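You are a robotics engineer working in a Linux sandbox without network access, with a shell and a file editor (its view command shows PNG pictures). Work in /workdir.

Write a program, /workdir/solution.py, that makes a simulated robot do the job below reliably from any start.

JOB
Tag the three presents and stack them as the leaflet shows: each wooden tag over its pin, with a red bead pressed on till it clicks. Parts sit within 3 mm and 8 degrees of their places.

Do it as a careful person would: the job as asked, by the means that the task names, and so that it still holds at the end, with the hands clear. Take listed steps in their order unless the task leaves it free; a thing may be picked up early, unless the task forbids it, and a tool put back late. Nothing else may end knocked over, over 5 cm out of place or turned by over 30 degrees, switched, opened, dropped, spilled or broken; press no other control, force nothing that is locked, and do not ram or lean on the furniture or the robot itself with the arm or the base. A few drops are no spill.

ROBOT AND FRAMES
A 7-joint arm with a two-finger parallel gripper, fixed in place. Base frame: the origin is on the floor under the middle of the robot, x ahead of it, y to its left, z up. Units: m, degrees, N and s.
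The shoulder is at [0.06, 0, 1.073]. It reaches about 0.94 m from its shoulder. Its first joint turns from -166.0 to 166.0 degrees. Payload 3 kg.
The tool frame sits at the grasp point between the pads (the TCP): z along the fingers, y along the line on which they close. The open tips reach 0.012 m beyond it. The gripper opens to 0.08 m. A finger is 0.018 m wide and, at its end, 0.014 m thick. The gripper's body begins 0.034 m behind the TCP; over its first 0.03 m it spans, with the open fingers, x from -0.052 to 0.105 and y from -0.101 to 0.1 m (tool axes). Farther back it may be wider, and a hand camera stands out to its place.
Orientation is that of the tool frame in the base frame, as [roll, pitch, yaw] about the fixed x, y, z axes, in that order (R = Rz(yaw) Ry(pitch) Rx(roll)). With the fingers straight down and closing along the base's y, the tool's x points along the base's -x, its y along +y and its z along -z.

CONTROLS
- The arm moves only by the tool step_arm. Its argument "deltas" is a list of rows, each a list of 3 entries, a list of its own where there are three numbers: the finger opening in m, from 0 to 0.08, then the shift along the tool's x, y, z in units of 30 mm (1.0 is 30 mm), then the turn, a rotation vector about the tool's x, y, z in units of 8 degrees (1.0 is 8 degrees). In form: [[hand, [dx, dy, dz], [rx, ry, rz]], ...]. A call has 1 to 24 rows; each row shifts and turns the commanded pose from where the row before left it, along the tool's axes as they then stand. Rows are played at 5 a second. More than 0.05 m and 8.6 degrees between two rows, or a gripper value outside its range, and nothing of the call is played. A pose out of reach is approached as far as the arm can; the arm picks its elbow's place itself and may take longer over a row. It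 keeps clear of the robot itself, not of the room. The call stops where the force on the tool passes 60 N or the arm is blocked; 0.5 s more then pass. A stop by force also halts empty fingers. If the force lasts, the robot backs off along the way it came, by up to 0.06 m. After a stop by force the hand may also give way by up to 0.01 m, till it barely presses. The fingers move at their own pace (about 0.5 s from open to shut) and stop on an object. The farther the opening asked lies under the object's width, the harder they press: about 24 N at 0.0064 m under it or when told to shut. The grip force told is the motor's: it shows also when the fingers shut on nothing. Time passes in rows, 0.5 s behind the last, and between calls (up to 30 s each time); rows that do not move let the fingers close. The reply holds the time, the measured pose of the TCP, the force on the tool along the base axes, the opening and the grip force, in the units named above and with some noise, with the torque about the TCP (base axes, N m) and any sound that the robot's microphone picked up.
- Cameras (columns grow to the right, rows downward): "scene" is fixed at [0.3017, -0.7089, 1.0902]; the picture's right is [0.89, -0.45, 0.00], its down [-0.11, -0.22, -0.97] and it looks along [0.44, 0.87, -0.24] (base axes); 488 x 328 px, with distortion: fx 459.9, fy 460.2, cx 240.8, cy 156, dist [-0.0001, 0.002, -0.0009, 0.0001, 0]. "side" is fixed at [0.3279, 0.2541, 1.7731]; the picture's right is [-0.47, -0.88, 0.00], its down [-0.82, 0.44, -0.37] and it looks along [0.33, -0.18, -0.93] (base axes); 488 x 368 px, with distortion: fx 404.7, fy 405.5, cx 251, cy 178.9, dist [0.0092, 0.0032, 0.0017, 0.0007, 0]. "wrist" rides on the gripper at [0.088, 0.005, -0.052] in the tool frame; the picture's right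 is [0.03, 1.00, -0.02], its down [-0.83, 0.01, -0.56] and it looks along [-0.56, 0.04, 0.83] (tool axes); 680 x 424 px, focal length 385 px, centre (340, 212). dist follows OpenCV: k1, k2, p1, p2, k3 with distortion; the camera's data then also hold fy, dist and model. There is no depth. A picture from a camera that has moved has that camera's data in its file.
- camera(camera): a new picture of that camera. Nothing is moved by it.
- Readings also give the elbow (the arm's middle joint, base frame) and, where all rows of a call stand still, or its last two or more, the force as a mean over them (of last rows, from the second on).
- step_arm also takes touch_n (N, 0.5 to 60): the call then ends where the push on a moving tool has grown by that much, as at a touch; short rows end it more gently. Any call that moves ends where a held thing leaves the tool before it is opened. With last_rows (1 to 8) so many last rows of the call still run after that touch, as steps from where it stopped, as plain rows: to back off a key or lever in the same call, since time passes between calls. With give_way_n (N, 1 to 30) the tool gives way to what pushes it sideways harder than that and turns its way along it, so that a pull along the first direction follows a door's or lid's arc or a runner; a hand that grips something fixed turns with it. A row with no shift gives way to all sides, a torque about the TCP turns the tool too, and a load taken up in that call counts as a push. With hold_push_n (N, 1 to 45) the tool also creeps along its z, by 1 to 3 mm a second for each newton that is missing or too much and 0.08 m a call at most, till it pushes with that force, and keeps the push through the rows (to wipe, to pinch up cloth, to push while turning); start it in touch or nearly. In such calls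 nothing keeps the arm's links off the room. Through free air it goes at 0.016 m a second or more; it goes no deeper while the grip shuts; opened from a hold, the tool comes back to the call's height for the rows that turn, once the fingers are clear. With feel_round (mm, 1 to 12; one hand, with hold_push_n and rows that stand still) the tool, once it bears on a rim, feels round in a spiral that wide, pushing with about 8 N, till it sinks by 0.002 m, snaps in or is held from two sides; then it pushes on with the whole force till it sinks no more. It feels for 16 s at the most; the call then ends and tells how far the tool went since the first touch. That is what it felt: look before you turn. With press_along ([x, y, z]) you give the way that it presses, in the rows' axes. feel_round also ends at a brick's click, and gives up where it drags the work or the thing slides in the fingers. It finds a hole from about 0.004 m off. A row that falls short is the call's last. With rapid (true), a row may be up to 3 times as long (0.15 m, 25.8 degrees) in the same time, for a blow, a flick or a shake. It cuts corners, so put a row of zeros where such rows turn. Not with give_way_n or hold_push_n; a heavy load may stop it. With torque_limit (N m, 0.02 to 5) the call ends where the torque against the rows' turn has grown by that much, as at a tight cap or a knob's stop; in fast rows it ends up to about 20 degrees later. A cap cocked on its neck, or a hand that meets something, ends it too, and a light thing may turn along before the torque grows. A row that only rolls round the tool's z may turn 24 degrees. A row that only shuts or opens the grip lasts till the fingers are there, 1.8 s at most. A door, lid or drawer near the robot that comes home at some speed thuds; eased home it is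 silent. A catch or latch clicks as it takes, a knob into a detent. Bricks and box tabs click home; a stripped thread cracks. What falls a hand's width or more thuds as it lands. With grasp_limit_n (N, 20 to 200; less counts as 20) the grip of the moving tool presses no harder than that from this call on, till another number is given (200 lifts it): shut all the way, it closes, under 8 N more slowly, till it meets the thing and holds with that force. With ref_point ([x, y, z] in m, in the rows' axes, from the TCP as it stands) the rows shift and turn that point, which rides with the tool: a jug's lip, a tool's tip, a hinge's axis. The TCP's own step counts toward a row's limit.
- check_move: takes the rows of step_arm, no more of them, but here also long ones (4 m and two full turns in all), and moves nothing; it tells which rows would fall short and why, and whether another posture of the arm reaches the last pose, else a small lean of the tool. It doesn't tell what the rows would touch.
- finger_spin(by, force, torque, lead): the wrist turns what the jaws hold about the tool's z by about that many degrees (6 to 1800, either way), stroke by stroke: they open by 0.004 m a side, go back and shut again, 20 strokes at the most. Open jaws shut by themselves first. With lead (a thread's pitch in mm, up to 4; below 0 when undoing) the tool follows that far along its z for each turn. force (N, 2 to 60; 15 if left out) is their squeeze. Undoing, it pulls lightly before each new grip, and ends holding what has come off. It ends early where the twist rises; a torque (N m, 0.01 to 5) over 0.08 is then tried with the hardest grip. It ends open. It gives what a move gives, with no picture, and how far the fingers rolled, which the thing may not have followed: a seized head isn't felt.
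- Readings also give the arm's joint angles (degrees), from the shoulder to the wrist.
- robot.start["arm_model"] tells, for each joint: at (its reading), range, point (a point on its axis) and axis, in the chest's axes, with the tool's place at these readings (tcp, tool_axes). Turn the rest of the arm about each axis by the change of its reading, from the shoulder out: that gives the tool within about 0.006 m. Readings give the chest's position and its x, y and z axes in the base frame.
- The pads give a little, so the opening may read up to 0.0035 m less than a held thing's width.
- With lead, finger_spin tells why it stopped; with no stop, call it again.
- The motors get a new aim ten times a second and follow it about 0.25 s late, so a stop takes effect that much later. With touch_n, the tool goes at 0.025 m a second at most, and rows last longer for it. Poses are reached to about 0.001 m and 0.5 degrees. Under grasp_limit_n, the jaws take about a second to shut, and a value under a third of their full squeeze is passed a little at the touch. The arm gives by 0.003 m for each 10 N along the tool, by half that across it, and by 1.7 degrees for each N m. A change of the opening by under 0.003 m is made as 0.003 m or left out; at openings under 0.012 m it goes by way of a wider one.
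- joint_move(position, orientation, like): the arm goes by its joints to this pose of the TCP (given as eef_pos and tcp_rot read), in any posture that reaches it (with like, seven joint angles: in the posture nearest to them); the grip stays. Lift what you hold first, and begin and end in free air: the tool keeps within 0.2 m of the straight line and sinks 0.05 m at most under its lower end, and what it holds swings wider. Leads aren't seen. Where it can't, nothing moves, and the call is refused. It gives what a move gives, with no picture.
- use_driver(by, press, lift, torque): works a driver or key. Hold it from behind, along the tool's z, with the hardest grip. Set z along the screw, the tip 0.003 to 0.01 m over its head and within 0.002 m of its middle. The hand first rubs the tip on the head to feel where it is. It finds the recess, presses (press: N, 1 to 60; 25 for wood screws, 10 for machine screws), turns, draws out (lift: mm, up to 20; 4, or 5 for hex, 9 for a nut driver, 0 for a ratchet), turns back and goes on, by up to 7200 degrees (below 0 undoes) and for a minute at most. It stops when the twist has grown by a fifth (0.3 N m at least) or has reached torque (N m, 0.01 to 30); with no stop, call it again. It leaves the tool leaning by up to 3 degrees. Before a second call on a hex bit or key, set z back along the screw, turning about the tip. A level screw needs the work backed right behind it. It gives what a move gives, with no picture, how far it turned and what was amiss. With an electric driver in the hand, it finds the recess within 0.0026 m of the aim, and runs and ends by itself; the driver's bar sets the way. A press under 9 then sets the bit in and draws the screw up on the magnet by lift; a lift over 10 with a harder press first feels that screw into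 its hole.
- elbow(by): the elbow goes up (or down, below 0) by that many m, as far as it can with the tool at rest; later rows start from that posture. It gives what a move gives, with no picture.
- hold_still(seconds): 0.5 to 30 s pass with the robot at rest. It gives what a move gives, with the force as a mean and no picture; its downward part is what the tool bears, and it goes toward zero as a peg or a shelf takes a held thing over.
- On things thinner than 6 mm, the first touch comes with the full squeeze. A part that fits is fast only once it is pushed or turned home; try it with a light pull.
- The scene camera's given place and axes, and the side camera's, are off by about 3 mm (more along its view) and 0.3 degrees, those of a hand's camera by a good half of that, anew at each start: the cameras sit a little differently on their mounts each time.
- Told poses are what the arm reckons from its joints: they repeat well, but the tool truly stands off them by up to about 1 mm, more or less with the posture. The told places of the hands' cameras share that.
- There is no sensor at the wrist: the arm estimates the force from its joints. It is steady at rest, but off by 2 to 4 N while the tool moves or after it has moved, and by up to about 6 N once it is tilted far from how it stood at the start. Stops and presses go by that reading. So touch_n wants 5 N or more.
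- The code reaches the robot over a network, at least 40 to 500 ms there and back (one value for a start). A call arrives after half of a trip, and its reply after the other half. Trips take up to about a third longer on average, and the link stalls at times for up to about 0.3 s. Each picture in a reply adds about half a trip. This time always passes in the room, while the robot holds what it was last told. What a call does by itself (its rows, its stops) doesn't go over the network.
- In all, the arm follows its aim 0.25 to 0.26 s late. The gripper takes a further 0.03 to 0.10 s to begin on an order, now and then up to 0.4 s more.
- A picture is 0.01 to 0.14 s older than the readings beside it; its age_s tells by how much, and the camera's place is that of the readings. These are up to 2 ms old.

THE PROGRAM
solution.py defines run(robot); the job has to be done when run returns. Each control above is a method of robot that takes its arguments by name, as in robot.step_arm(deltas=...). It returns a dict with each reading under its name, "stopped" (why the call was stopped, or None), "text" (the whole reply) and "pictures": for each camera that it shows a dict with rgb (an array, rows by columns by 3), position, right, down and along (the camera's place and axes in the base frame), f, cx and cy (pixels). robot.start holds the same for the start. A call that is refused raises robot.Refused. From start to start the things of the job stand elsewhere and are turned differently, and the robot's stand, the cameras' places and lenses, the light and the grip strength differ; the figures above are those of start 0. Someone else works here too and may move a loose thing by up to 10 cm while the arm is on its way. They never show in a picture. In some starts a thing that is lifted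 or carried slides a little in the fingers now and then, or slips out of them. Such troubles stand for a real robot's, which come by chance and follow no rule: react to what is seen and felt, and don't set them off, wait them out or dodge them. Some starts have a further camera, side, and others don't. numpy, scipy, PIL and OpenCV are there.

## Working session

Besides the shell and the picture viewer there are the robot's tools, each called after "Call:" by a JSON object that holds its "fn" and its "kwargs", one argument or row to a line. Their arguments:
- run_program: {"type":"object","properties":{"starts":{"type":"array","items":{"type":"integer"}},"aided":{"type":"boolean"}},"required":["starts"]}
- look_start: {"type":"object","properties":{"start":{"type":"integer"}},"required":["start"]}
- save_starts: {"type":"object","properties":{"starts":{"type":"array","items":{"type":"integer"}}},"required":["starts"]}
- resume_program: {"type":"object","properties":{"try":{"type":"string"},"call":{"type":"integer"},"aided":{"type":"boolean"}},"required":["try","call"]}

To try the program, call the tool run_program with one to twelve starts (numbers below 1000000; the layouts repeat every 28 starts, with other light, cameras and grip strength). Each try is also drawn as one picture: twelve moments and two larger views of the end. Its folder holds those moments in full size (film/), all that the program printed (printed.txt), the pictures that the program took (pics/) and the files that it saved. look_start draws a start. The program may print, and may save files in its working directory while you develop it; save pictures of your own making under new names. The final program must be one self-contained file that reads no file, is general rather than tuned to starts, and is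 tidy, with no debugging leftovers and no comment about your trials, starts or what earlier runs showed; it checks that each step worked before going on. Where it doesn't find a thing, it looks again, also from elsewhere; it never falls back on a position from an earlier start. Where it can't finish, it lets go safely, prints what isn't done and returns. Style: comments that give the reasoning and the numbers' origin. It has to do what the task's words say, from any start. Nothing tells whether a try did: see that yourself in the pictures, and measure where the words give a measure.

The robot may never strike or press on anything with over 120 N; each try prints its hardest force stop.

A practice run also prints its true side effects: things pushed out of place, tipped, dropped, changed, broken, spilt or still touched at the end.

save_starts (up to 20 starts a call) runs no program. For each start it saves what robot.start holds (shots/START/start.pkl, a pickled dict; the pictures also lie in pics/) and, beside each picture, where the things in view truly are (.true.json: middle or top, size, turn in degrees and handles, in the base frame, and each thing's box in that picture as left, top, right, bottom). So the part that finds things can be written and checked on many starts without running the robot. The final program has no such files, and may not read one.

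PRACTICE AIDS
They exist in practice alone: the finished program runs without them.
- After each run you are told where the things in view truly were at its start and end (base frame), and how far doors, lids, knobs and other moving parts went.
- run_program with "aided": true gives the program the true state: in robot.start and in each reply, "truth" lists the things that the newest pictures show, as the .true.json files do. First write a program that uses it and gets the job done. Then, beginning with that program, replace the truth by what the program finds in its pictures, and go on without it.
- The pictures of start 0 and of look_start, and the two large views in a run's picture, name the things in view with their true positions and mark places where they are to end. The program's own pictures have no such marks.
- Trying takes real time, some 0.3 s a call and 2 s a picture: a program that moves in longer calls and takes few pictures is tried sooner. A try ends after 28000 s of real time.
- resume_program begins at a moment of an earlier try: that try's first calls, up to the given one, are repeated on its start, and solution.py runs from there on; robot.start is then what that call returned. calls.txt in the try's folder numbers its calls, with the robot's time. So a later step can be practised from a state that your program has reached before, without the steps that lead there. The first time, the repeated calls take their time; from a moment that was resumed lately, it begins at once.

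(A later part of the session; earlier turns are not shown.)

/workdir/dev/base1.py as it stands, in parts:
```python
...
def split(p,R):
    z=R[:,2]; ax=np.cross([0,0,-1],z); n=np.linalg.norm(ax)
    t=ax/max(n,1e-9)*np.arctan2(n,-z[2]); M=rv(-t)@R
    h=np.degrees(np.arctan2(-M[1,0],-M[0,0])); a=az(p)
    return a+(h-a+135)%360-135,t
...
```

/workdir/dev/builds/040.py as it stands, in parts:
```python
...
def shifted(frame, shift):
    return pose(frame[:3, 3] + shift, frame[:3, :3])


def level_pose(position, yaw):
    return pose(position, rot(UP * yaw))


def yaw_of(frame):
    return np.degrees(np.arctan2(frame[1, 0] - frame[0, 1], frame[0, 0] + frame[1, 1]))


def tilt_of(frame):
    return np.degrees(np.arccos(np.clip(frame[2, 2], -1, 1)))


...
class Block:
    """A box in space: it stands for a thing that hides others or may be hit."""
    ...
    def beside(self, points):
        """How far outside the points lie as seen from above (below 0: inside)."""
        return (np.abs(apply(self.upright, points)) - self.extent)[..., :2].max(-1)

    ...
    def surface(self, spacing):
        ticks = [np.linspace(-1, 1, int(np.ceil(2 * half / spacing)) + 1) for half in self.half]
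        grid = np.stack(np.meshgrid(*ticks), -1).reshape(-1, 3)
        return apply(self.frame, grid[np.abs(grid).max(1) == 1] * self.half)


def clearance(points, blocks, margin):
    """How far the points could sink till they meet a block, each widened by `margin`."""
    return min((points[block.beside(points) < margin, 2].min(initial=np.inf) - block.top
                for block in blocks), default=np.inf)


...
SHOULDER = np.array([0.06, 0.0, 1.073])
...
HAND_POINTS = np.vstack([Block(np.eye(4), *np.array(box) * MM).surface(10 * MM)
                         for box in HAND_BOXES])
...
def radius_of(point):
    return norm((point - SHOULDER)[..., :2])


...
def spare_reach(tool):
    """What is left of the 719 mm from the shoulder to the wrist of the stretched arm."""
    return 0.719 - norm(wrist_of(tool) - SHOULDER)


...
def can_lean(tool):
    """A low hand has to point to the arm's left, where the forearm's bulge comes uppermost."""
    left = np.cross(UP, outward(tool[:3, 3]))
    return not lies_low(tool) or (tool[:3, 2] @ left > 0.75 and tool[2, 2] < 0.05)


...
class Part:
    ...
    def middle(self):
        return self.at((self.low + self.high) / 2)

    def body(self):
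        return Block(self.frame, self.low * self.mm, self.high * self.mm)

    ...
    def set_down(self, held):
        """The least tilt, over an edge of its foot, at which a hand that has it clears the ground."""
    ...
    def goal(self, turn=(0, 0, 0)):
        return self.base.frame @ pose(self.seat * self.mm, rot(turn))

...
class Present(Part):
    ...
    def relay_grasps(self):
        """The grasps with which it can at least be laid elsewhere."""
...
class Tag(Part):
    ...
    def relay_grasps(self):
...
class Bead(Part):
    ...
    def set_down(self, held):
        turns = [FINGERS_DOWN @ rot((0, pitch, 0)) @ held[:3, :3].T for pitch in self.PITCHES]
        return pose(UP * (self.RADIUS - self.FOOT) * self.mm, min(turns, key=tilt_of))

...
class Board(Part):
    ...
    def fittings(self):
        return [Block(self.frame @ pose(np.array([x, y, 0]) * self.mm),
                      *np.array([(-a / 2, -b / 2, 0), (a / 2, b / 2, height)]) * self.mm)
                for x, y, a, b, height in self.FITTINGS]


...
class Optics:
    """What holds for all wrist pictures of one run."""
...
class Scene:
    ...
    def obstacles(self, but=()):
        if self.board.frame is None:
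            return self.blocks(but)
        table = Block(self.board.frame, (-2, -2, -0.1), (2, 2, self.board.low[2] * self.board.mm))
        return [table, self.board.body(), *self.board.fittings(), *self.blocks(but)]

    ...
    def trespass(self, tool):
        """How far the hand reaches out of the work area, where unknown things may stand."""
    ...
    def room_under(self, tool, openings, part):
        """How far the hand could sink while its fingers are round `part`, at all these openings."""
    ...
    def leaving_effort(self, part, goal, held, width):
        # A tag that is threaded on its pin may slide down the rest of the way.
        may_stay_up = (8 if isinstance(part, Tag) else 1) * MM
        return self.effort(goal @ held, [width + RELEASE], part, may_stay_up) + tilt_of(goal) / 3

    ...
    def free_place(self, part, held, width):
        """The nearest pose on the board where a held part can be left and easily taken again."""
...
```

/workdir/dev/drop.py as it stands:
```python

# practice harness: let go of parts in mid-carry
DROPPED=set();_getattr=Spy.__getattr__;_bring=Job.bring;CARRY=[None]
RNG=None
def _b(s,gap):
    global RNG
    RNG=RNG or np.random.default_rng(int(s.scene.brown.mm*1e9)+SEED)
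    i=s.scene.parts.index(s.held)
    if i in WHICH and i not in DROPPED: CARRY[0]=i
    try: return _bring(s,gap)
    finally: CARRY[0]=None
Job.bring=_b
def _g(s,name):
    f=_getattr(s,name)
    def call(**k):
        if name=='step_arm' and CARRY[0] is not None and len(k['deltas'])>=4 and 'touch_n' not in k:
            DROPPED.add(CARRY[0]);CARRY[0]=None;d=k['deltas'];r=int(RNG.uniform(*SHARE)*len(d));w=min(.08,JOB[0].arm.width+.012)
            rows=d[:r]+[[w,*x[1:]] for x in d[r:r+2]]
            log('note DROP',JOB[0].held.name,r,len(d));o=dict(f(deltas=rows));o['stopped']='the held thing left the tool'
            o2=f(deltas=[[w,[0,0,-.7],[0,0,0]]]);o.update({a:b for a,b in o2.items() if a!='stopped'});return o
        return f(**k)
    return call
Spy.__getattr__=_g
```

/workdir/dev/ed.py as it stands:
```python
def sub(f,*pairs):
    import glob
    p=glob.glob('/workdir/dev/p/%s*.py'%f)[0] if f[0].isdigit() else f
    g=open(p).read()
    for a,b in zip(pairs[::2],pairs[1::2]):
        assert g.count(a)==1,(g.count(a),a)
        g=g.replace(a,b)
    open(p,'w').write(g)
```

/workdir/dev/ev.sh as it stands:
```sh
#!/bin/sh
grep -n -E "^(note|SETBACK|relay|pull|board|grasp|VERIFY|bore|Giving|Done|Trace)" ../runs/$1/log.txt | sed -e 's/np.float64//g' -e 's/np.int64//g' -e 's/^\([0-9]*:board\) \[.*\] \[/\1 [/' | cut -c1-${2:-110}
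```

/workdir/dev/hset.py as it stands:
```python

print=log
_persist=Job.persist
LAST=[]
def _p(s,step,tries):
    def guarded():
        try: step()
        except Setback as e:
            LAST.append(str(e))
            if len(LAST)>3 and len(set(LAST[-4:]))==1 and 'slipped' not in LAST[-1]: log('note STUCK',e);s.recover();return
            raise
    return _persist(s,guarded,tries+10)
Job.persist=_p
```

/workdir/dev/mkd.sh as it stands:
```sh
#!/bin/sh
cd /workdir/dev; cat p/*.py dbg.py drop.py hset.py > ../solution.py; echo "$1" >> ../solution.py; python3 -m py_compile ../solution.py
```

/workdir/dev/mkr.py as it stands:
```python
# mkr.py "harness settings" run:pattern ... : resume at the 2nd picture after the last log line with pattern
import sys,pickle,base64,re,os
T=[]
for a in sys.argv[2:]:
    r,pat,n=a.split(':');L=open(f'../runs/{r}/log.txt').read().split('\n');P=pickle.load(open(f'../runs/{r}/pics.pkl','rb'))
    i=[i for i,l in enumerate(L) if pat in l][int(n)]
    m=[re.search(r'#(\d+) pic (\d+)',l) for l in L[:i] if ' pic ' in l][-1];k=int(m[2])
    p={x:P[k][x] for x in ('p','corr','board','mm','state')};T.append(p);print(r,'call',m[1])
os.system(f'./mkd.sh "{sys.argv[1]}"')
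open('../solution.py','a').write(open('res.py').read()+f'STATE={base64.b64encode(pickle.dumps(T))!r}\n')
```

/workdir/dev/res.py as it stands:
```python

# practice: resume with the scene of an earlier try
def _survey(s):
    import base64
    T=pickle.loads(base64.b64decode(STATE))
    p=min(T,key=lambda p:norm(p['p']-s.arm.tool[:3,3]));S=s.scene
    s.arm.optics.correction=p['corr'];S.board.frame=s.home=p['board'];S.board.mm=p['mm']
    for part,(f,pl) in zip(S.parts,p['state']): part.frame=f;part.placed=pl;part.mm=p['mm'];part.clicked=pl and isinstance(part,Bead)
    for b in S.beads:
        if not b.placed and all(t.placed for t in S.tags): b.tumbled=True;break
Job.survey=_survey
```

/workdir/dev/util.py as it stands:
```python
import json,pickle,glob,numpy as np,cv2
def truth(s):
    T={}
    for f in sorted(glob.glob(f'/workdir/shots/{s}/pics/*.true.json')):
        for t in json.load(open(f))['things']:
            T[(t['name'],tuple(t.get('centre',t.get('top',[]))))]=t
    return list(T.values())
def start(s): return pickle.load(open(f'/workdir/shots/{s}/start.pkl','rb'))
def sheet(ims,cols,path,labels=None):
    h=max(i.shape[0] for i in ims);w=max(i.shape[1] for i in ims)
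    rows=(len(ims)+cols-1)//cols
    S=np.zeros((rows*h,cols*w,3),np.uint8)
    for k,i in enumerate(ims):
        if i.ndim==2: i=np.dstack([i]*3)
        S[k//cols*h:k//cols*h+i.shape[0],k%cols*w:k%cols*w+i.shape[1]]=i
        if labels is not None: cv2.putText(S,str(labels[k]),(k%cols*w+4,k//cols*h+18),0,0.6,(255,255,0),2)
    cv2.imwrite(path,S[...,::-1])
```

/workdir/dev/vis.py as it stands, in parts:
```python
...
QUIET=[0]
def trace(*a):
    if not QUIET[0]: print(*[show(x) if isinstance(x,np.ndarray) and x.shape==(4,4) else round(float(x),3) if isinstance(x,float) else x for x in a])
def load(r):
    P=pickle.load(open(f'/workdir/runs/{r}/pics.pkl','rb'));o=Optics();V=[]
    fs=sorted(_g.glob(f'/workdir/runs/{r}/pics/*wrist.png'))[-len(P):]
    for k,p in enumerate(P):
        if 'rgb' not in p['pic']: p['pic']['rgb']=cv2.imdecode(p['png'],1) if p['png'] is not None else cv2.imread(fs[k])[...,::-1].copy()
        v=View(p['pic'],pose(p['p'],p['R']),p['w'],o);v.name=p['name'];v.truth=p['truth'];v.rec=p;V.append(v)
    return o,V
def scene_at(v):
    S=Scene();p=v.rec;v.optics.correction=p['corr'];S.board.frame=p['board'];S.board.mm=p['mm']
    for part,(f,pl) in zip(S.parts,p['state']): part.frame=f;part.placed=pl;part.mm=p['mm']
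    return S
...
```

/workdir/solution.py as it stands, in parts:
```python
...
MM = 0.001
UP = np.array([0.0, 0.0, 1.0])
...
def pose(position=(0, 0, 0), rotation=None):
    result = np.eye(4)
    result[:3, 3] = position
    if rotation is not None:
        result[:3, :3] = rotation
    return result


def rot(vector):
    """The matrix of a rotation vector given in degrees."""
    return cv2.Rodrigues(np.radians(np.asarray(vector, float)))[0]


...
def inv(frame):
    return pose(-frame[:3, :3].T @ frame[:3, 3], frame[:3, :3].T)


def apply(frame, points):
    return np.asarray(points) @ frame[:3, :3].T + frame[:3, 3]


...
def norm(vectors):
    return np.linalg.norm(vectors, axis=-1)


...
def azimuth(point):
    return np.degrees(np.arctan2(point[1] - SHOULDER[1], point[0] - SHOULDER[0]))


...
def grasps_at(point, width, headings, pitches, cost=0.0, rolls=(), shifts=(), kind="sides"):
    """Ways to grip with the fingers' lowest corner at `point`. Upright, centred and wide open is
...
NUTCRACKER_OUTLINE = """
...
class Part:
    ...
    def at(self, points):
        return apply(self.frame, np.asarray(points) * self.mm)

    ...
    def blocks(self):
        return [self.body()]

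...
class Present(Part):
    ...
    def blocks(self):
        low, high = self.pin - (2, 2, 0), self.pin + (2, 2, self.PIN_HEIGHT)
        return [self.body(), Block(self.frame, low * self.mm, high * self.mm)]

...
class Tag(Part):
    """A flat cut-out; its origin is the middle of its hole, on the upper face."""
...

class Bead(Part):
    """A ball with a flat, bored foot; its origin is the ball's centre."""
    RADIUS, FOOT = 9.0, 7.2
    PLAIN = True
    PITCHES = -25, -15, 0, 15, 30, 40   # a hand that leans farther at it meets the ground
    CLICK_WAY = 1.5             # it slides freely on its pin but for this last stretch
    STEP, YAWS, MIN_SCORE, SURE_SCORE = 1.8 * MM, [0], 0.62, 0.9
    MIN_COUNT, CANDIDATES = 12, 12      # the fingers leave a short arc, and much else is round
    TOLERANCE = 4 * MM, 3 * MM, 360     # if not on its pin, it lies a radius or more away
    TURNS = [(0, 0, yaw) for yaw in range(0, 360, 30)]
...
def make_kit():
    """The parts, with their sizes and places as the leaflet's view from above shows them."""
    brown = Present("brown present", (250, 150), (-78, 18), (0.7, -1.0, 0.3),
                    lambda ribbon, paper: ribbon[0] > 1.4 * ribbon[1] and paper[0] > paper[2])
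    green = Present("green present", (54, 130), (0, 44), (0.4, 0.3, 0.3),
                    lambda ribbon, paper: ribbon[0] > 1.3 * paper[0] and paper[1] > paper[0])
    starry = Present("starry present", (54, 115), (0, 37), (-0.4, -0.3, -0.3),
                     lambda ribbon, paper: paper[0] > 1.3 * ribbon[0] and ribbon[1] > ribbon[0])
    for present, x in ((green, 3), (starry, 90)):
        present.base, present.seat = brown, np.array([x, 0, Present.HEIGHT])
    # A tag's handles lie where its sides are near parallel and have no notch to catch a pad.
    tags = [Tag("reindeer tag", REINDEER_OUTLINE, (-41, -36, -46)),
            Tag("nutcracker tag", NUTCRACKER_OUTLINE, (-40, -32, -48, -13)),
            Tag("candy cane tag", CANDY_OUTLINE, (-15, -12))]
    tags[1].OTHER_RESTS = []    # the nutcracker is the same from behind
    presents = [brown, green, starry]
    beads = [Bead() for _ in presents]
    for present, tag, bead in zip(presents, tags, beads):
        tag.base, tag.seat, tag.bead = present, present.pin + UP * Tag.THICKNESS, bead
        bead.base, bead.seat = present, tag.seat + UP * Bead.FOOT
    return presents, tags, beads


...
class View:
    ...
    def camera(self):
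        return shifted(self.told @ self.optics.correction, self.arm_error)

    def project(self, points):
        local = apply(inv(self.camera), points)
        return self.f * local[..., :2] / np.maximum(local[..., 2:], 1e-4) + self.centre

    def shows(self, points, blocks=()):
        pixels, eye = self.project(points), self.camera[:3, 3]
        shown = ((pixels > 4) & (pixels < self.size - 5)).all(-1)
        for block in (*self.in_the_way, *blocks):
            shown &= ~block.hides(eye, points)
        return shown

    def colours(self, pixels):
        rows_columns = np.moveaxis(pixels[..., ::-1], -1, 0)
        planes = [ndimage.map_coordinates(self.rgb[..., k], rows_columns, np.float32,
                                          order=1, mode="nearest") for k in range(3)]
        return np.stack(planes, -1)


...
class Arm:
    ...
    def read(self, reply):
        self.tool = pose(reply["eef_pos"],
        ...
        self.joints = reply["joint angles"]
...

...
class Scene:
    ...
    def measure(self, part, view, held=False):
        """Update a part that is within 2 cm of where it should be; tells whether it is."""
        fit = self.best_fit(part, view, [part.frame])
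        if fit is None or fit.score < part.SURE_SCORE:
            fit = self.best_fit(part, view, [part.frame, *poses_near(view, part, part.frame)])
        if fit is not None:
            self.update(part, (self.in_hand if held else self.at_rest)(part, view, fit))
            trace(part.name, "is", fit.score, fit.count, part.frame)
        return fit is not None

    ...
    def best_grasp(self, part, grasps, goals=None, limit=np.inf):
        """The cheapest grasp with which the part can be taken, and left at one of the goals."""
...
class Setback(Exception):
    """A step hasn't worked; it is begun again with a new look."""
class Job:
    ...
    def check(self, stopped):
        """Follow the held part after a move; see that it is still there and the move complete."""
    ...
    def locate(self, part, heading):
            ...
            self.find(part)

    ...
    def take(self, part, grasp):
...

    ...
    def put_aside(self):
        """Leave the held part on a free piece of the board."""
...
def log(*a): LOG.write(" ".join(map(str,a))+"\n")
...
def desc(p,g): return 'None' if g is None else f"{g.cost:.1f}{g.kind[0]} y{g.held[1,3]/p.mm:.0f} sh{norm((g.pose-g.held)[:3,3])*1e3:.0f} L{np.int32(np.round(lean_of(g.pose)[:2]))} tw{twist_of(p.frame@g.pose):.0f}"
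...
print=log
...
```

View /workdir/v/a.png

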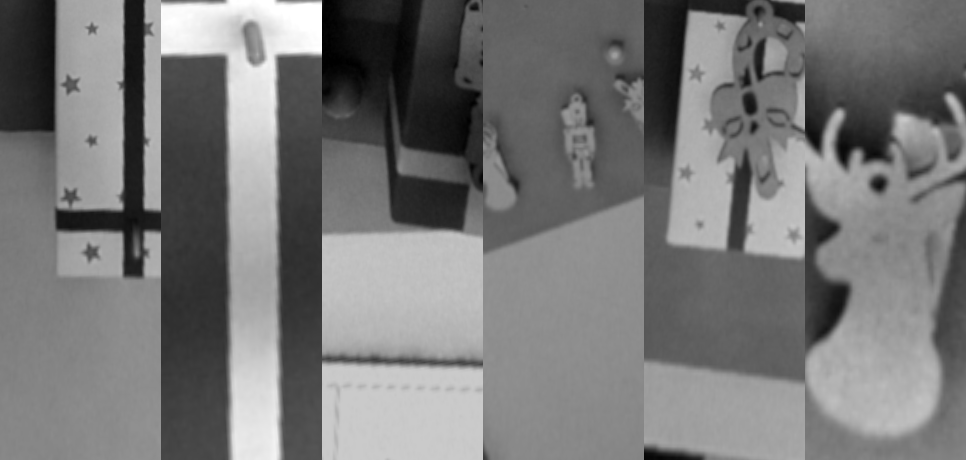

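```bash
cd /workdir/dev; python3 - <<'E'
from ed import sub
sub('30','''class Bead(Part):
''','''class Nutcracker(Tag):
    """Its outline is the same from behind, but the slot in its right shoulder is 0.65 mm higher."""
    OTHER_RESTS = []

    def check_face(self, view, blocks):
        eye, heights = apply(inv(self.frame), view.camera[:3, 3]), np.arange(-31.2, -27.3, 0.2)
        points = self.at([(x, y, -self.THICKNESS * (eye[2] < 0))
                          for x in (-11.5, -10.5, -9.5, 9.5, 10.5, 11.5) for y in heights])
        if norm(eye) < min(0.25, 2 * abs(eye[2])) and view.shows(points, blocks).all():
            red = view.colours(view.project(points))[:, 0].reshape(2, 3, -1).mean(1)
            dark = np.maximum((red.max(1) + red.min(1))[:, None] / 2 - red, 1e-6)
            left, right = dark @ heights / dark.sum(1)
            if 0.3 < left - right < 1:
                self.frame = self.frame @ pose(-UP * self.THICKNESS * self.mm, rot((0, 180, 0)))


class Bead(Part):
''',
'''            Tag("nutcracker tag", NUTCRACKER_OUTLINE''','''            Nutcracker("nutcracker tag", NUTCRACKER_OUTLINE''',
'''    tags[1].OTHER_RESTS = []    # the nutcracker is the same from behind
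''','')
sub('60','''            trace(part.name, "is", fit.score''','''            if isinstance(part, Nutcracker) and fit.score > 0.9 and not held:
                part.check_face(view, self.blocks([part]))
            trace(part.name, "is", fit.score''')
E
cat > nf3.py <<'E'
from vis import *
import sys,re,glob
QUIET[0]=1;n=0
for d in sorted(glob.glob('../runs/02[1-9]*')+glob.glob('../runs/0[34]*'))[int(sys.argv[1])::2]:
    run=d[8:]
    try: o,V=load(run)
    except Exception as e: continue
    if len(V)>200 and V[0].rec['png'] is None: continue
    L=open(f'../runs/{run}/log.txt').read().split(' pic ')[1:]
    for k,v in enumerate(V[:-1]):
        if 'nutcracker tag is' not in L[k] or 'hold change' in L[k]: continue
        m=re.findall(r'nutcracker tag is (\S+) (\S+) \[(.*)\] yaw (\S+) tilt (\S+)',L[k])[-1]
        S=scene_at(V[k+1]);t=S.tags[1];f=t.frame
        if norm(f[:3,3]*1e3-np.array(m[2].split(),float))>.2 or float(m[0])<.9: continue
        t.check_face(v,S.blocks([t]));n+=1
        if t.frame is not f: print('flip',run,k,m[0],m[4])
print(n)
E
python3 nf3.py 0 & python3 nf3.py 1; wait; python3 mkr.py "WHICH=();SHARE=(0,.9);SEED=3" "039_start223:grasp nutcracker tag None:1"; cp ../solution.py builds/041.py
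```

```text
178
039_start223 call 229Traceback (most recent call last):
  File "/workdir/dev/nf3.py", line 12, in <module>
    m=re.findall(r'nutcracker tag is (\S+) (\S+) \[(.*)\] yaw (\S+) tilt (\S+)',L[k])[-1]
      ~~~~~~~~~~~~~~~~~~~~~~~~~~~~~~~~~~~~~~~~~~~~~~~~~~~~~~~~~~~~~~~~~~~~~~~~~~~~~~~^^^^
IndexError: list index out of range
```

Call:
{"fn": "resume_program", "kwargs": {
  "try": "039_start223",
  "call": 229,
  "aided": true
}}

```text
start 223: the program ran to its end; ended at 881 s after 323 calls; force stops 0; side effects: none; picture: runs/041_start223/film.png
truly, at the start (base frame, m): big brown present middle [0.473, 0.537, 0.771], turned -44.0 degrees; slim green present middle [0.317, 0.736, 0.771], turned -39.0 degrees; starry present middle [0.247, 0.768, 0.771], turned -46.0 degrees; reindeer tag middle [0.706, 0.317, 0.752], turned -61.0 degrees; nutcracker tag middle [0.649, 0.376, 0.752], turned -58.0 degrees; candy cane tag middle [0.604, 0.433, 0.752], turned -52.0 degrees; red bead middle [0.609, 0.204, 0.751], turned 34.0 degrees; red bead middle [0.605, 0.264, 0.751], turned -107.0 degrees; red bead middle [0.499, 0.302, 0.751], turned 87.0 degrees; tagging board middle [0.445, 0.52, 0.742], turned -48.0 degrees
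truly, at the end (base frame, m): big brown present middle [0.426, 0.556, 0.771], turned -39.0 degrees; slim green present middle [0.428, 0.554, 0.814], turned -39.0 degrees; starry present middle [0.493, 0.5, 0.816], turned -39.0 degrees; reindeer tag middle [0.371, 0.606, 0.788], turned -39.0 degrees; nutcracker tag middle [0.472, 0.536, 0.788], turned 141.0 degrees; candy cane tag middle [0.604, 0.434, 0.752], turned -52.0 degrees; red bead middle [0.61, 0.205, 0.751], turned 34.0 degrees; red bead middle [0.605, 0.265, 0.751], turned -107.0 degrees; red bead middle [0.499, 0.303, 0.751], turned 87.0 degrees; tagging board middle [0.445, 0.52, 0.742], turned -48.0 degrees; tagging leaflet middle [0.585, 0.853, 0.867], turned -56.0 degrees; succulent middle [0.84, 0.561, 0.787], turned -87.0 degrees
```

```bash
cd /workdir/dev; ./ev.sh $(ls ../runs | tail -1) 100 | grep -v -e board -e bore -e bead
```

```text
20:grasp nutcracker tag None
21:relay nutcracker tag None tilt 180.0
22:relay starry present 0.1s y0 sh0 L[0 0] tw1 tilt 0.0
36:note aside starry present 0.0 [ 0.03  0.03 -0.  ] -23.836
46:grasp nutcracker tag None
47:relay nutcracker tag None tilt 180.0
48:relay green present 0.1s y0 sh0 L[0 0] tw-6 tilt 0.0
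63:note aside green present 0.0 [ 0.22 -0.32  0.  ] -29.17
74:grasp nutcracker tag None
75:relay nutcracker tag 13.7f y-29 sh0 L[165   0] tw-2 tilt 180.0
136:pull [ 3.54 -3.54  0.  ] 0.021 2646
140:grasp green present 0.9s y0 sh0 L[0 0] tw-29
173:VERIFY green present True [0.6  0.   0.04]
174:pull [ 3.54 -3.54  0.  ] 0.022 2646
178:grasp starry present None
179:relay starry present 8.0p y37 sh0 L[0 0] tw42 tilt 0.0
192:note aside starry present 0.0 [-0.23 -0.04  0.  ] 36.095
202:grasp starry present 0.3s y0 sh0 L[0 0] tw-25
238:VERIFY starry present True [0.53 0.   0.05]
248:grasp nutcracker tag None
249:relay nutcracker tag None tilt 180.0
250:relay starry present 0.1s y0 sh0 L[0 0] tw1 tilt 0.0
264:note aside starry present 0.0 [ 0.49 -0.04  0.  ] -23.826
274:grasp nutcracker tag None
275:relay nutcracker tag None tilt 180.0
276:relay green present 0.1s y0 sh0 L[0 0] tw-6 tilt 0.0
291:note aside green present 0.0 [ 0.17  0.17 -0.  ] -29.251
305:grasp nutcracker tag None
306:relay nutcracker tag 13.7f y-29 sh0 L[165   0] tw-5 tilt 180.0
370:grasp green present 0.9s y0 sh0 L[0 0] tw-29
402:VERIFY green present True [0.54 0.   0.39]
406:grasp starry present 0.3s y0 sh0 L[0 0] tw-24
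438:VERIFY starry present False [2.17 1.17 3.12]
439:SETBACK the starry present doesn't sit right on the brown present
482:grasp starry present 0.2s y0 sh0 L[0 0] tw2
530:VERIFY starry present False [2.28 1.53 3.09]
531:SETBACK the starry present doesn't sit right on the brown present
574:grasp starry present 0.2s y0 sh0 L[0 0] tw2
607:VERIFY starry present False [1.73 1.37 3.08]
608:SETBACK the starry present doesn't sit right on the brown present
651:grasp starry present 0.2s y0 sh0 L[0 0] tw1
698:VERIFY starry present False [1.75 1.19 3.04]
699:note STUCK the starry present doesn't sit right on the brown present
```

```bash
cd /workdir/dev; cat > ll.sh <<'E'
#!/bin/sh
sed -n "$2,$3p" ../runs/$1/log.txt | grep -v -e " fit " -e elbow | sed -e 's/q \[[^]]*\] *//' -e "s/{'touch_n': \([0-9]*\)}/T\1/" -e 's/  */ /g' | cut -c1-${4:-120}
E
chmod +x ll.sh; ./ll.sh 041_start223 70 100
```

```text
 #35 pic 7
 TRUTH slim green present (0.186, 0.718, 0.771) -39.0 0
 TRUTH starry present (0.302, 0.661, 0.771) -39.0 0
nutcracker tag is 1.0 557.0 [491. 566.6 786.2] yaw -74.1 tilt 180.0
grasp nutcracker tag None
relay nutcracker tag 13.7f y-29 sh0 L[165 0] tw-2 tilt 180.0
 #36 468.7 step_ n=6 [473.9 544.3 830.7] F [0.9, -2.0, 0.3] w 48.0 
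 #37 pic 8
nutcracker tag is 1.0 557.0 [491.2 567.5 786.2] yaw 172.3 tilt 180.0
 #38 470.3 step_ n=4 [472.9 545.8 830.8] F [1.1, -1.0, -0.2] w 48.0 
settle 0 [ 0.85 -0.26 -0.08]
 #39 472.9 step_ n=10 T6 [473.3 545.6 800.2] F [0.4, -1.7, 1.2] w 48.0 stopped in row 10: the force on the tool changed 
 #40 474.1 step_ n=2 [473.3 545.5 800.2] F [0.43, -1.49, 0.73] w 30.9 
 #41 475.2 step_ n=2 [473.3 545.6 800.2] F [0.45, -1.4, 0.61] w 26.5 
 #42 476.2 step_ n=2 [473. 544.6 819.9] F [-0.3, -1.9, 0.6] w 26.5 
 #43 pic 9
 TRUTH reindeer tag (0.371, 0.605, 0.788) -39.0 0
 TRUTH nutcracker tag (0.467, 0.537, 0.808) 142.0 180
 TRUTH red bead (0.605, 0.265, 0.751) -107.0 0
nutcracker tag is 0.968 530.0 [491. 567.3 806.1] yaw 36.3 tilt 180.0
hold change [ 0.1 0.8 -0.3] yaw -0.4 tilt 0.3
SETBACK there is no room on the board for the nutcracker tag
 #44 477.7 step_ n=2 [472.8 544.6 839.9] F [0.7, -1.7, -1.3] w 26.5 
 #45 481.1 step_ n=24 T6 [473.3 545.3 800. ] F [0.3, -0.8, 1.4] w 26.5 stopped in row 12: the force on the tool changed 
 #46 482.3 step_ n=2 [473.3 545.3 800. ] F [0.57, -0.55, 0.58] w 35.6 
 #47 483.4 step_ n=3 [472.6 544.7 830.1] F [1.1, -0.1, -1.1] w 35.6 
Trying again: there is no room on the board for the nutcracker tag.
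 #48 484.3 step_ n=1 [472.9 545. 854.8] F [0.1, -2.2, -0.8] w 35.6 
 #49 488.1 step_ n=15 [ 415.6 280.6 1127.1] F [1.78, -0.87, -0.37] w 79.9 
 #50 pic 10
 TRUTH nutcracker tag (0.468, 0.538, 0.788) 142.0 180
```

```bash
cd /workdir/dev; python3 - <<'E'
from vis import *
o,V=load('041_start223');v=V[9];S=scene_at(v);t=S.tags[1]
hold=inv(t.frame)@v.tool
for tag in S.tags:
    f=tag.frame;tag.frame=t.frame
    for g in tag.relay_grasps():
        if g.opening>g.width+.015 and np.allclose(g.pose,g.held):
            sd=tag.set_down(g.held);h=sd@g.held;print(tag.name,round(g.cost,1),np.round(g.held[:3,3]*1e3),'tilt',round(tilt_of(sd)),'z',round(h[2,3]*1e3),'axis z',round(h[2,2],2),'cam up',round(h[2,0],2),'low',round(apply(sd,np.array([tag.low,tag.high])*tag.mm)[:,2].min()*1e3))
    tag.frame=f
held=t.set_down(hold)@hold;print(held[2],tilt_of(t.set_down(hold)))
print(S.free_place(t,held,.0265) is None)
for p in S.presents[1:]: p.frame=p.goal()
print(S.free_place(t,held,.0265) is None)
E
```

```text
reindeer tag 13.6 [ -3. -37. -15.] tilt 75 z 55 axis z 0.0 cam up 1.0 low -2
reindeer tag 13.8 [ -3. -36. -14.] tilt 80 z 56 axis z 0.0 cam up 1.0 low -2
reindeer tag 13.6 [ -3. -32. -15.] tilt 75 z 52 axis z 0.0 cam up 1.0 low 0
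reindeer tag 13.8 [ -3. -31. -14.] tilt 80 z 52 axis z 0.0 cam up 1.0 low -2
reindeer tag 13.6 [ -3. -42. -15.] tilt 75 z 59 axis z 0.0 cam up 1.0 low -2
reindeer tag 13.8 [ -3. -41. -14.] tilt 80 z 61 axis z 0.0 cam up 1.0 low -2
nutcracker tag 13.6 [ -0. -41. -15.] tilt 75 z 52 axis z 0.0 cam up 1.0 low 16
nutcracker tag 13.8 [ -0. -43. -14.] tilt 80 z 52 axis z 0.0 cam up 1.0 low 15
nutcracker tag 13.6 [ -0. -36. -15.] tilt 75 z 52 axis z 0.0 cam up 1.0 low 17
nutcracker tag 13.8 [ -0. -35. -14.] tilt 80 z 52 axis z 0.0 cam up 1.0 low 16
nutcracker tag 13.6 [ -0. -34. -15.] tilt 75 z 52 axis z 0.0 cam up 1.0 low 9
nutcracker tag 13.8 [ -0. -35. -14.] tilt 80 z 52 axis z 0.0 cam up 1.0 low 8
nutcracker tag 13.6 [ -0. -28. -15.] tilt 75 z 52 axis z 0.0 cam up 1.0 low 24
nutcracker tag 13.8 [ -0. -27. -14.] tilt 80 z 52 axis z 0.0 cam up 1.0 low 23
nutcracker tag 13.6 [ -0. -49. -15.] tilt 75 z 52 axis z 0.0 cam up 1.0 low 24
nutcracker tag 13.8 [ -0. -50. -14.] tilt 80 z 52 axis z 0.0 cam up 1.0 low 23
nutcracker tag 13.6 [ -0. -43. -15.] tilt 75 z 52 axis z 0.0 cam up 1.0 low 9
nutcracker tag 13.8 [ -0. -42. -14.] tilt 80 z 52 axis z 0.0 cam up 1.0 low 8
nutcracker tag 13.6 [ -0. -15. -15.] tilt 75 z 58 axis z 0.0 cam up 1.0 low -3
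nutcracker tag 13.8 [ -0. -16. -14.] tilt 80 z 59 axis z 0.0 cam up 1.0 low -3
candy cane tag 13.6 [  4. -17. -15.] tilt 75 z 52 axis z 0.0 cam up 1.0 low 6
candy cane tag 13.8 [  4. -18. -14.] tilt 80 z 52 axis z 0.0 cam up 1.0 low 5
candy cane tag 13.6 [  4. -14. -15.] tilt 75 z 52 axis z 0.0 cam up 1.0 low 3
candy cane tag 13.8 [  4. -15. -14.] tilt 80 z 52 axis z 0.0 cam up 1.0 low 2
[ 1.    0.   -0.    0.05] 75.0
True
True
```

```bash
cd /workdir/dev; python3 - <<'E'
from vis import *
import collections
o,V=load('041_start223');v=V[9];S=scene_at(v);t=part=S.tags[1]
hold=inv(t.frame)@v.tool;held=t.set_down(hold)@hold
B=inv(S.board.frame)
for p in S.parts: print(p.name,np.round(apply(B,p.middle())*1e3))
print('shoulder',apply(B,SHOULDER)*1e3,'yaw',yaw_of(part.frame))
for stacked in (0,1):
  if stacked:
    for p in S.presents[1:]: p.frame=p.goal()
  board,others=S.board.body(),S.blocks([t])+S.board.fittings()
  outline=Block(np.eye(4),part.low*part.mm,part.high*part.mm).surface(0.015)
  for y in range(120,-121,-20):
    row=''
    for x in range(-330,331,30):
        best=0
        for turn in range(-175,176,25):
            place=level_pose(S.board.at((x,y,-part.low[2])),yaw_of(part.frame)+turn);pts=apply(place,outline);tool=place@held
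            c=[.4<radius_of(place[:3,3])<.76 and can_lean(tool),lambda:board.beside(pts).max()<-.005,lambda:np.min([b.beside(pts) for b in others])>.03,lambda:spare_reach(tool)>.006,
               lambda:clearance(apply(tool,HAND_POINTS),S.obstacles([t]),S.margin)>-.007,lambda:S.leaving_effort(t,place,held,.0265)<np.inf]
            n=0
            for f in c:
                if not (f() if callable(f) else f): break
                n+=1
            best=max(best,n)
        row+='.egrhwY'[best]
    print(row)
  print()
E
```

```text
brown present [-38.  11.  22.]
green present [-319.  -57.   22.]
starry present [-232.  -58.   22.]
reindeer tag [-112.    4.   45.]
nutcracker tag [ 3. 30. 65.]
candy cane tag [171.  62.   9.]
red bead [ 198. -103.    8.]
red bead [298. -49.   8.]
red bead [345. -86.   8.]
shoulder [ 129.68 -631.16  330.26] yaw 176.81793140191374
...........gggggggggg..
........gggggggggggggge
......gggggggggggggggge
.....ggggggggggggggggge
....gggggggggggggggggge
..gggggggggggggggggggge
.ggggggggggggggggggggge
gggggggggggggggggggggge
gggggggggggggggggggggge
gggggggggggggggggggggge
gggggggggggggggggggggee
ggggggggggggghgggggggee
gggggggghhhhhhgggggggee

...........gggggggggg..
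........gggggggggggggge
......gggggggggggggggge
.....ggggggggggggggggge
....gggggggggggggggggge
..rggggggggggggggggggge
.hrggggggggggggggggggge
hhrggggggggggggggggggge
hhrggggggggggggggggggge
hhhggggggggggggggggggge
hhhggggggggggggggggggee
hhhgggggggggghgggggggee
hhhggggghhhhhhgggggggee
```

```bash
cd /workdir/dev; python3 - <<'E'
from ed import sub
sub('60','''    def free_place(self, part, held, width):
        """The nearest pose on the board where a held part can be left and easily taken again."""
''','''    def free_place(self, part, held, width, gap):
        """The nearest pose on the board, `gap` from all else, to leave a part and take it again."""
''','''                if gaps.min() > 0.03:
''','''                if gaps.min() > gap:
''')
sub('70','''        held = part.set_down(self.hold) @ self.hold
        place = self.scene.free_place(part, held, self.held_width)
        if place is None:
''','''        # On a crowded board, a hand that lies low has to stay above the beads.
        for gap, lift in ((0.03, 0), (0.015, 0), (0.015, part.DROP / 2), (0.005, part.DROP)):
            held = shifted(part.set_down(self.hold) @ self.hold, UP * lift)
            place = self.scene.free_place(part, held, self.held_width, gap)
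            if place is not None:
                break
        else:
''')
E
cat > room.py <<'E'
from vis import *
import sys,glob,time
for d in sorted(glob.glob('../runs/021*')+glob.glob('../runs/035*'))[int(sys.argv[1])::2]:
    P=pickle.load(open(d+'/pics.pkl','rb'));out=[]
    for i in (3,4,5):
        class v: optics=Optics()
        v.rec=[p for p in P if not p['state'][i][1]][-1];S=scene_at(v);t=S.parts[i]
        t.frame=t.frame@pose(rotation=rot((0,180,0)));g=min(t.relay_grasps(),key=lambda g:g.cost);t0=time.time()
        for n,(gap,lift) in enumerate(((.03,0),(.015,0),(.015,.0175),(.005,.035))):
            held=shifted(t.set_down(g.held)@g.held,UP*lift);pl=S.free_place(t,held,g.width,gap)
            if pl is not None: out.append(f'{n} tr{S.trespass(pl@held)*1e3:.0f} lack{-S.room_under(pl@held,[.035],t)*1e3:.0f} {time.time()-t0:.0f}s');break
        else: out.append('NONE')
    print(d[-3:],' | '.join(out))
E
python3 room.py 0 & python3 room.py 1; wait
```

```text
200 0 tr0 lack-2 3s | 0 tr36 lack-2 2s | 0 tr0 lack-2 1s
202 2 tr0 lack-7 2s | 1 tr0 lack5 2s | 1 tr0 lack4 1s
204 0 tr6 lack-3 3s | 0 tr7 lack-2 2s | 0 tr76 lack-2 2s
206 3 tr0 lack2 5s | 0 tr0 lack-2 1s | 0 tr0 lack-2 1s
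208 2 tr0 lack-9 3s | 2 tr0 lack-7 4s | 2 tr0 lack-7 4s
210 3 tr17 lack-10 10s | 1 tr23 lack-2 2s | 3 tr0 lack-22 5s
222 3 tr0 lack-29 8s | 2 tr0 lack-7 4s | 1 tr0 lack6 2s
224 2 tr0 lack-5 6s | 2 tr0 lack-6 4s | 1 tr0 lack3 3s
226 0 tr0 lack-2 1s | 0 tr0 lack-2 1s | 0 tr0 lack3 1s
228 1 tr15 lack-2 4s | 2 tr0 lack1 5s | 1 tr21 lack-2 2s
230 0 tr23 lack-4 2s | 1 tr35 lack-2 2s | 0 tr40 lack-2 2s
232 0 tr27 lack-3 3s | 0 tr10 lack2 3s | 0 tr26 lack-2 2s
201 2 tr0 lack-7 11s | 2 tr0 lack-7 16s | 1 tr66 lack-2 3s
203 0 tr5 lack-5 3s | 0 tr33 lack-2 1s | 0 tr0 lack-2 1s
205 0 tr0 lack-3 2s | 0 tr0 lack-2 2s | 0 tr0 lack-2 1s
207 0 tr18 lack1 5s | 0 tr0 lack-2 1s | 0 tr0 lack2 1s
209 3 tr0 lack2 5s | 2 tr31 lack6 5s | 2 tr47 lack-6 4s
211 3 tr0 lack-32 5s | 0 tr57 lack-2 3s | 1 tr37 lack-2 3s
223 1 tr0 lack4 2s | 0 tr15 lack-2 2s | 1 tr0 lack4 3s
225 2 tr1 lack0 4s | 1 tr82 lack2 3s | 2 tr0 lack6 4s
227 0 tr4 lack-3 3s | 2 tr0 lack5 4s | 0 tr2 lack-2 1s
229 2 tr0 lack-7 9s | 2 tr0 lack-6 7s | 2 tr0 lack-6 16s
231 2 tr0 lack-9 4s | 1 tr34 lack-2 3s | 2 tr0 lack3 4s
233 3 tr0 lack-38 5s | 0 tr0 lack-2 1s | 0 tr0 lack-2 1s
```

```bash
cd /workdir/dev; python3 - <<'E'
from ed import sub
sub('70','''        arm, part = self.arm, self.held
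        # On a crowded''','''        arm, scene, part, targets = self.arm, self.scene, self.held, []
        # On a crowded''',
'''            place = self.scene.free_place(part, held, self.held_width, gap)
            if place is not None:
                break
        else:
''','''            place = scene.free_place(part, held, self.held_width, gap)
            if place is not None:
                targets.append(place @ held)
                if scene.trespass(place @ held) < 0.02:
                    break
        if not targets:
''','''        target = place @ held
''','''        target = min(targets, key=scene.trespass)
''')
E
cat > flp.py <<'E'


_tr=Job.transfer;FLIPPED=set()
def _t(s,part):
    if isinstance(part,Tag) and part.name not in FLIPPED and s.scene.parts.index(part) in FLIP:
        FLIPPED.add(part.name);F=pose(-UP*part.THICKNESS*part.mm,rot((0,180,0)))
        G=[g for pt,w in map(part.section,part.handles) for g in grasps_at(pt-UP*3*MM,w,(-90,90),(15,),shifts=(3,6)) if tilt_of(part.set_down(F@g.held))<=83]
        s.locate(part,azimuth(part.middle()));g=s.scene.best_grasp(part,G)
        log('note FLIP',part.name,desc(part,g))
        if g:
            s.take(part,g);s.hold=F@s.hold;s.check(None);s.put_aside();s.fallen=part;raise Setback('harness slipped')
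    return _tr(s,part)
Job.transfer=_t
E
./mkd.sh "WHICH=();SHARE=(0,.9);SEED=3;FLIP=(3,4,5)"; cat flp.py >> ../solution.py; cp ../solution.py builds/042.py
```

```text
(no output)
```

Call:
{"fn": "run_program", "kwargs": {
  "starts": [222,224,231,208,210,228],
  "aided": true
}}

```text
start 222: the program ran to its end; ended at 554 s after 272 calls; force stops 0; side effects: none; picture: runs/042_start222/film.png
truly, at the start (base frame, m): big brown present middle [0.564, 0.408, 0.786], turned -119.0 degrees; slim green present middle [0.335, 0.598, 0.786], turned 103.0 degrees; starry present middle [0.443, 0.716, 0.786], turned -44.0 degrees; reindeer tag middle [0.802, 0.13, 0.767], turned 123.0 degrees; nutcracker tag middle [0.755, 0.194, 0.767], turned -37.0 degrees; candy cane tag middle [0.71, 0.257, 0.767], turned 143.0 degrees; red bead middle [0.565, 0.168, 0.766], turned 107.0 degrees; red bead middle [0.726, 0.039, 0.766], turned -104.0 degrees; red bead middle [0.665, 0.175, 0.766], turned 98.0 degrees; tagging board middle [0.572, 0.373, 0.757], turned -58.0 degrees
truly, at the end (base frame, m): big brown present middle [0.564, 0.408, 0.786], turned -119.0 degrees; slim green present middle [0.563, 0.405, 0.829], turned -119.0 degrees; starry present middle [0.396, 0.504, 0.786], turned -119.0 degrees; reindeer tag middle [0.604, 0.471, 0.803], turned -120.0 degrees; nutcracker tag middle [0.549, 0.228, 0.759], turned 57.0 degrees; candy cane tag middle [0.71, 0.257, 0.767], turned 143.0 degrees; red bead middle [0.565, 0.168, 0.766], turned 107.0 degrees; red bead middle [0.726, 0.039, 0.766], turned -104.0 degrees; red bead middle [0.666, 0.175, 0.766], turned 98.0 degrees; tagging board middle [0.572, 0.373, 0.757], turned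 -58.0 degrees; tagging leaflet middle [0.826, 0.528, 0.882], turned -63.0 degrees; brass candle cup middle [0.943, 0.006, 0.773], turned -59.0 degrees

start 224: the program ran to its end; ended at 588 s after 298 calls; force stops 0; side effects: none; picture: runs/042_start224/film.png
truly, at the start (base frame, m): big brown present middle [0.661, 0.104, 0.772], turned -176.0 degrees; slim green present middle [0.641, 0.31, 0.772], turned 40.0 degrees; starry present middle [0.77, 0.432, 0.772], turned -6.0 degrees; reindeer tag middle [0.758, -0.227, 0.754], turned -84.0 degrees; nutcracker tag middle [0.751, -0.148, 0.754], turned -90.0 degrees; candy cane tag middle [0.751, -0.082, 0.754], turned -89.0 degrees; red bead middle [0.644, -0.218, 0.753], turned 16.0 degrees; red bead middle [0.572, -0.1, 0.753], turned 144.0 degrees; red bead middle [0.635, -0.126, 0.753], turned 122.0 degrees
truly, at the end (base frame, m): big brown present middle [0.662, 0.105, 0.772], turned -176.0 degrees; slim green present middle [0.659, 0.104, 0.815], turned -175.0 degrees; starry present middle [0.579, 0.098, 0.815], turned -175.0 degrees; reindeer tag middle [0.733, 0.106, 0.789], turned -176.0 degrees; nutcracker tag middle [0.621, 0.302, 0.747], turned 17.0 degrees; candy cane tag middle [0.752, -0.082, 0.754], turned -89.0 degrees; red bead middle [0.645, -0.218, 0.753], turned 16.0 degrees; red bead middle [0.573, -0.1, 0.753], turned 144.0 degrees; red bead middle [0.636, -0.126, 0.753], turned 122.0 degrees; tagging board middle [0.692, 0.085, 0.745], turned -90.0 degrees; tagging leaflet middle [1.003, 0.183, 0.87], turned -89.0 degrees

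start 231: the program ran to its end; ended at 619 s after 336 calls; force stops 0; side effects: none; picture: runs/042_start231/film.png
truly, at the start (base frame, m): big brown present middle [0.507, 0.495, 0.771], turned 142.0 degrees; slim green present middle [0.342, 0.464, 0.771], turned 21.0 degrees; starry present middle [0.273, 0.681, 0.771], turned 109.0 degrees; reindeer tag middle [0.733, 0.253, 0.752], turned 121.0 degrees; nutcracker tag middle [0.686, 0.312, 0.752], turned -70.0 degrees; candy cane tag middle [0.63, 0.366, 0.752], turned 136.0 degrees; red bead middle [0.588, 0.305, 0.751], turned 16.0 degrees; red bead middle [0.511, 0.261, 0.751], turned -83.0 degrees; red bead middle [0.65, 0.245, 0.751], turned 27.0 degrees; tagging board middle [0.475, 0.453, 0.742], turned -48.0 degrees
truly, at the end (base frame, m): big brown present middle [0.52, 0.478, 0.771], turned 144.0 degrees; slim green present middle [0.518, 0.48, 0.814], turned 144.0 degrees; starry present middle [0.45, 0.53, 0.814], turned 144.0 degrees; reindeer tag middle [0.578, 0.431, 0.788], turned 144.0 degrees; nutcracker tag middle [0.498, 0.31, 0.744], turned 64.0 degrees; candy cane tag middle [0.657, 0.331, 0.752], turned 137.0 degrees; red bead middle [0.617, 0.269, 0.751], turned 17.0 degrees; red bead middle [0.541, 0.224, 0.751], turned -82.0 degrees; red bead middle [0.68, 0.21, 0.751], turned 28.0 degrees; tagging board middle [0.502, 0.417, 0.742], turned -47.0 degrees; tagging leaflet middle [0.681, 0.695, 0.867], turned -60.0 degrees; brass candle cup middle [0.908, 0.16, 0.758], turned -49.0 degrees

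start 208: the program ran to its end; ended at 445 s after 218 calls; force stops 0; side effects: none; picture: runs/042_start208/film.png
truly, at the start (base frame, m): big brown present middle [0.519, 0.48, 0.774], turned 46.0 degrees; slim green present middle [0.47, 0.66, 0.774], turned -2.0 degrees; starry present middle [0.35, 0.737, 0.774], turned 80.0 degrees; reindeer tag middle [0.775, 0.232, 0.756], turned 126.0 degrees; nutcracker tag middle [0.725, 0.3, 0.756], turned 112.0 degrees; candy cane tag middle [0.674, 0.352, 0.756], turned 128.0 degrees; red bead middle [0.722, 0.16, 0.755], turned 98.0 degrees; red bead middle [0.668, 0.185, 0.755], turned 139.0 degrees; red bead middle [0.562, 0.222, 0.755], turned -100.0 degrees; tagging board middle [0.532, 0.449, 0.747], turned -52.0 degrees
truly, at the end (base frame, m): big brown present middle [0.519, 0.48, 0.774], turned 46.0 degrees; slim green present middle [0.521, 0.482, 0.817], turned 46.0 degrees; starry present middle [0.58, 0.541, 0.817], turned 45.0 degrees; reindeer tag middle [0.465, 0.43, 0.791], turned 45.0 degrees; nutcracker tag middle [0.594, 0.361, 0.748], turned 174.0 degrees; candy cane tag middle [0.674, 0.352, 0.756], turned 128.0 degrees; red bead middle [0.722, 0.16, 0.755], turned 98.0 degrees; red bead middle [0.668, 0.185, 0.755], turned 139.0 degrees; red bead middle [0.562, 0.222, 0.755], turned -100.0 degrees; tagging board middle [0.532, 0.449, 0.747], turned -52.0 degrees; tagging leaflet middle [0.766, 0.684, 0.871], turned -37.0 degrees; pen pot middle [0.853, 0.029, 0.787], turned 29.0 degrees; brass candle cup middle [0.942, 0.125, 0.763], turned -54.0 degrees

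start 210: the program ran to its end; ended at 470 s after 242 calls; force stops 0; side effects: none; picture: runs/042_start210/film.png
truly, at the start (base frame, m): big brown present middle [0.308, 0.618, 0.785], turned -118.0 degrees; slim green present middle [0.145, 0.757, 0.785], turned 172.0 degrees; starry present middle [0.038, 0.786, 0.785], turned 147.0 degrees; reindeer tag middle [0.63, 0.512, 0.766], turned 155.0 degrees; nutcracker tag middle [0.554, 0.555, 0.766], turned 171.0 degrees; candy cane tag middle [0.482, 0.594, 0.766], turned 137.0 degrees; red bead middle [0.558, 0.407, 0.765], turned 137.0 degrees; red bead middle [0.474, 0.433, 0.765], turned 145.0 degrees; red bead middle [0.458, 0.506, 0.765], turned 60.0 degrees; tagging board middle [0.31, 0.633, 0.756], turned -32.0 degrees
truly, at the end (base frame, m): big brown present middle [0.309, 0.619, 0.785], turned -118.0 degrees; slim green present middle [0.308, 0.616, 0.829], turned -118.0 degrees; starry present middle [0.267, 0.541, 0.829], turned -118.0 degrees; reindeer tag middle [0.348, 0.684, 0.802], turned -118.0 degrees; nutcracker tag middle [0.39, 0.47, 0.758], turned -129.0 degrees; candy cane tag middle [0.483, 0.595, 0.766], turned 137.0 degrees; red bead middle [0.558, 0.408, 0.765], turned 137.0 degrees; red bead middle [0.475, 0.434, 0.765], turned 148.0 degrees; red bead middle [0.458, 0.507, 0.765], turned 60.0 degrees; tagging board middle [0.31, 0.634, 0.756], turned -32.0 degrees; brass candle cup middle [0.796, 0.511, 0.772], turned -30.0 degrees

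start 228: the program ran to its end; ended at 619 s after 332 calls; force stops 0; side effects: none; picture: runs/042_start228/film.png
truly, at the start (base frame, m): big brown present middle [0.473, 0.604, 0.78], turned 165.0 degrees; slim green present middle [0.309, 0.665, 0.78], turned 163.0 degrees; starry present middle [0.207, 0.83, 0.78], turned 75.0 degrees; reindeer tag middle [0.738, 0.442, 0.762], turned -47.0 degrees; nutcracker tag middle [0.672, 0.486, 0.762], turned -19.0 degrees; candy cane tag middle [0.616, 0.518, 0.762], turned 142.0 degrees; red bead middle [0.677, 0.314, 0.761], turned -110.0 degrees; red bead middle [0.551, 0.365, 0.761], turned 20.0 degrees; red bead middle [0.578, 0.378, 0.761], turned 58.0 degrees
truly, at the end (base frame, m): big brown present middle [0.443, 0.62, 0.78], turned 166.0 degrees; slim green present middle [0.44, 0.621, 0.822], turned 166.0 degrees; starry present middle [0.363, 0.641, 0.822], turned 166.0 degrees; reindeer tag middle [0.511, 0.599, 0.797], turned 166.0 degrees; nutcracker tag middle [0.431, 0.464, 0.755], turned 42.0 degrees; candy cane tag middle [0.616, 0.518, 0.762], turned 142.0 degrees; red bead middle [0.677, 0.314, 0.761], turned -110.0 degrees; red bead middle [0.551, 0.365, 0.761], turned 20.0 degrees; red bead middle [0.578, 0.378, 0.761], turned 58.0 degrees; tagging board middle [0.447, 0.555, 0.753], turned -32.0 degrees; tagging leaflet middle [0.633, 0.803, 0.878], turned -41.0 degrees
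```

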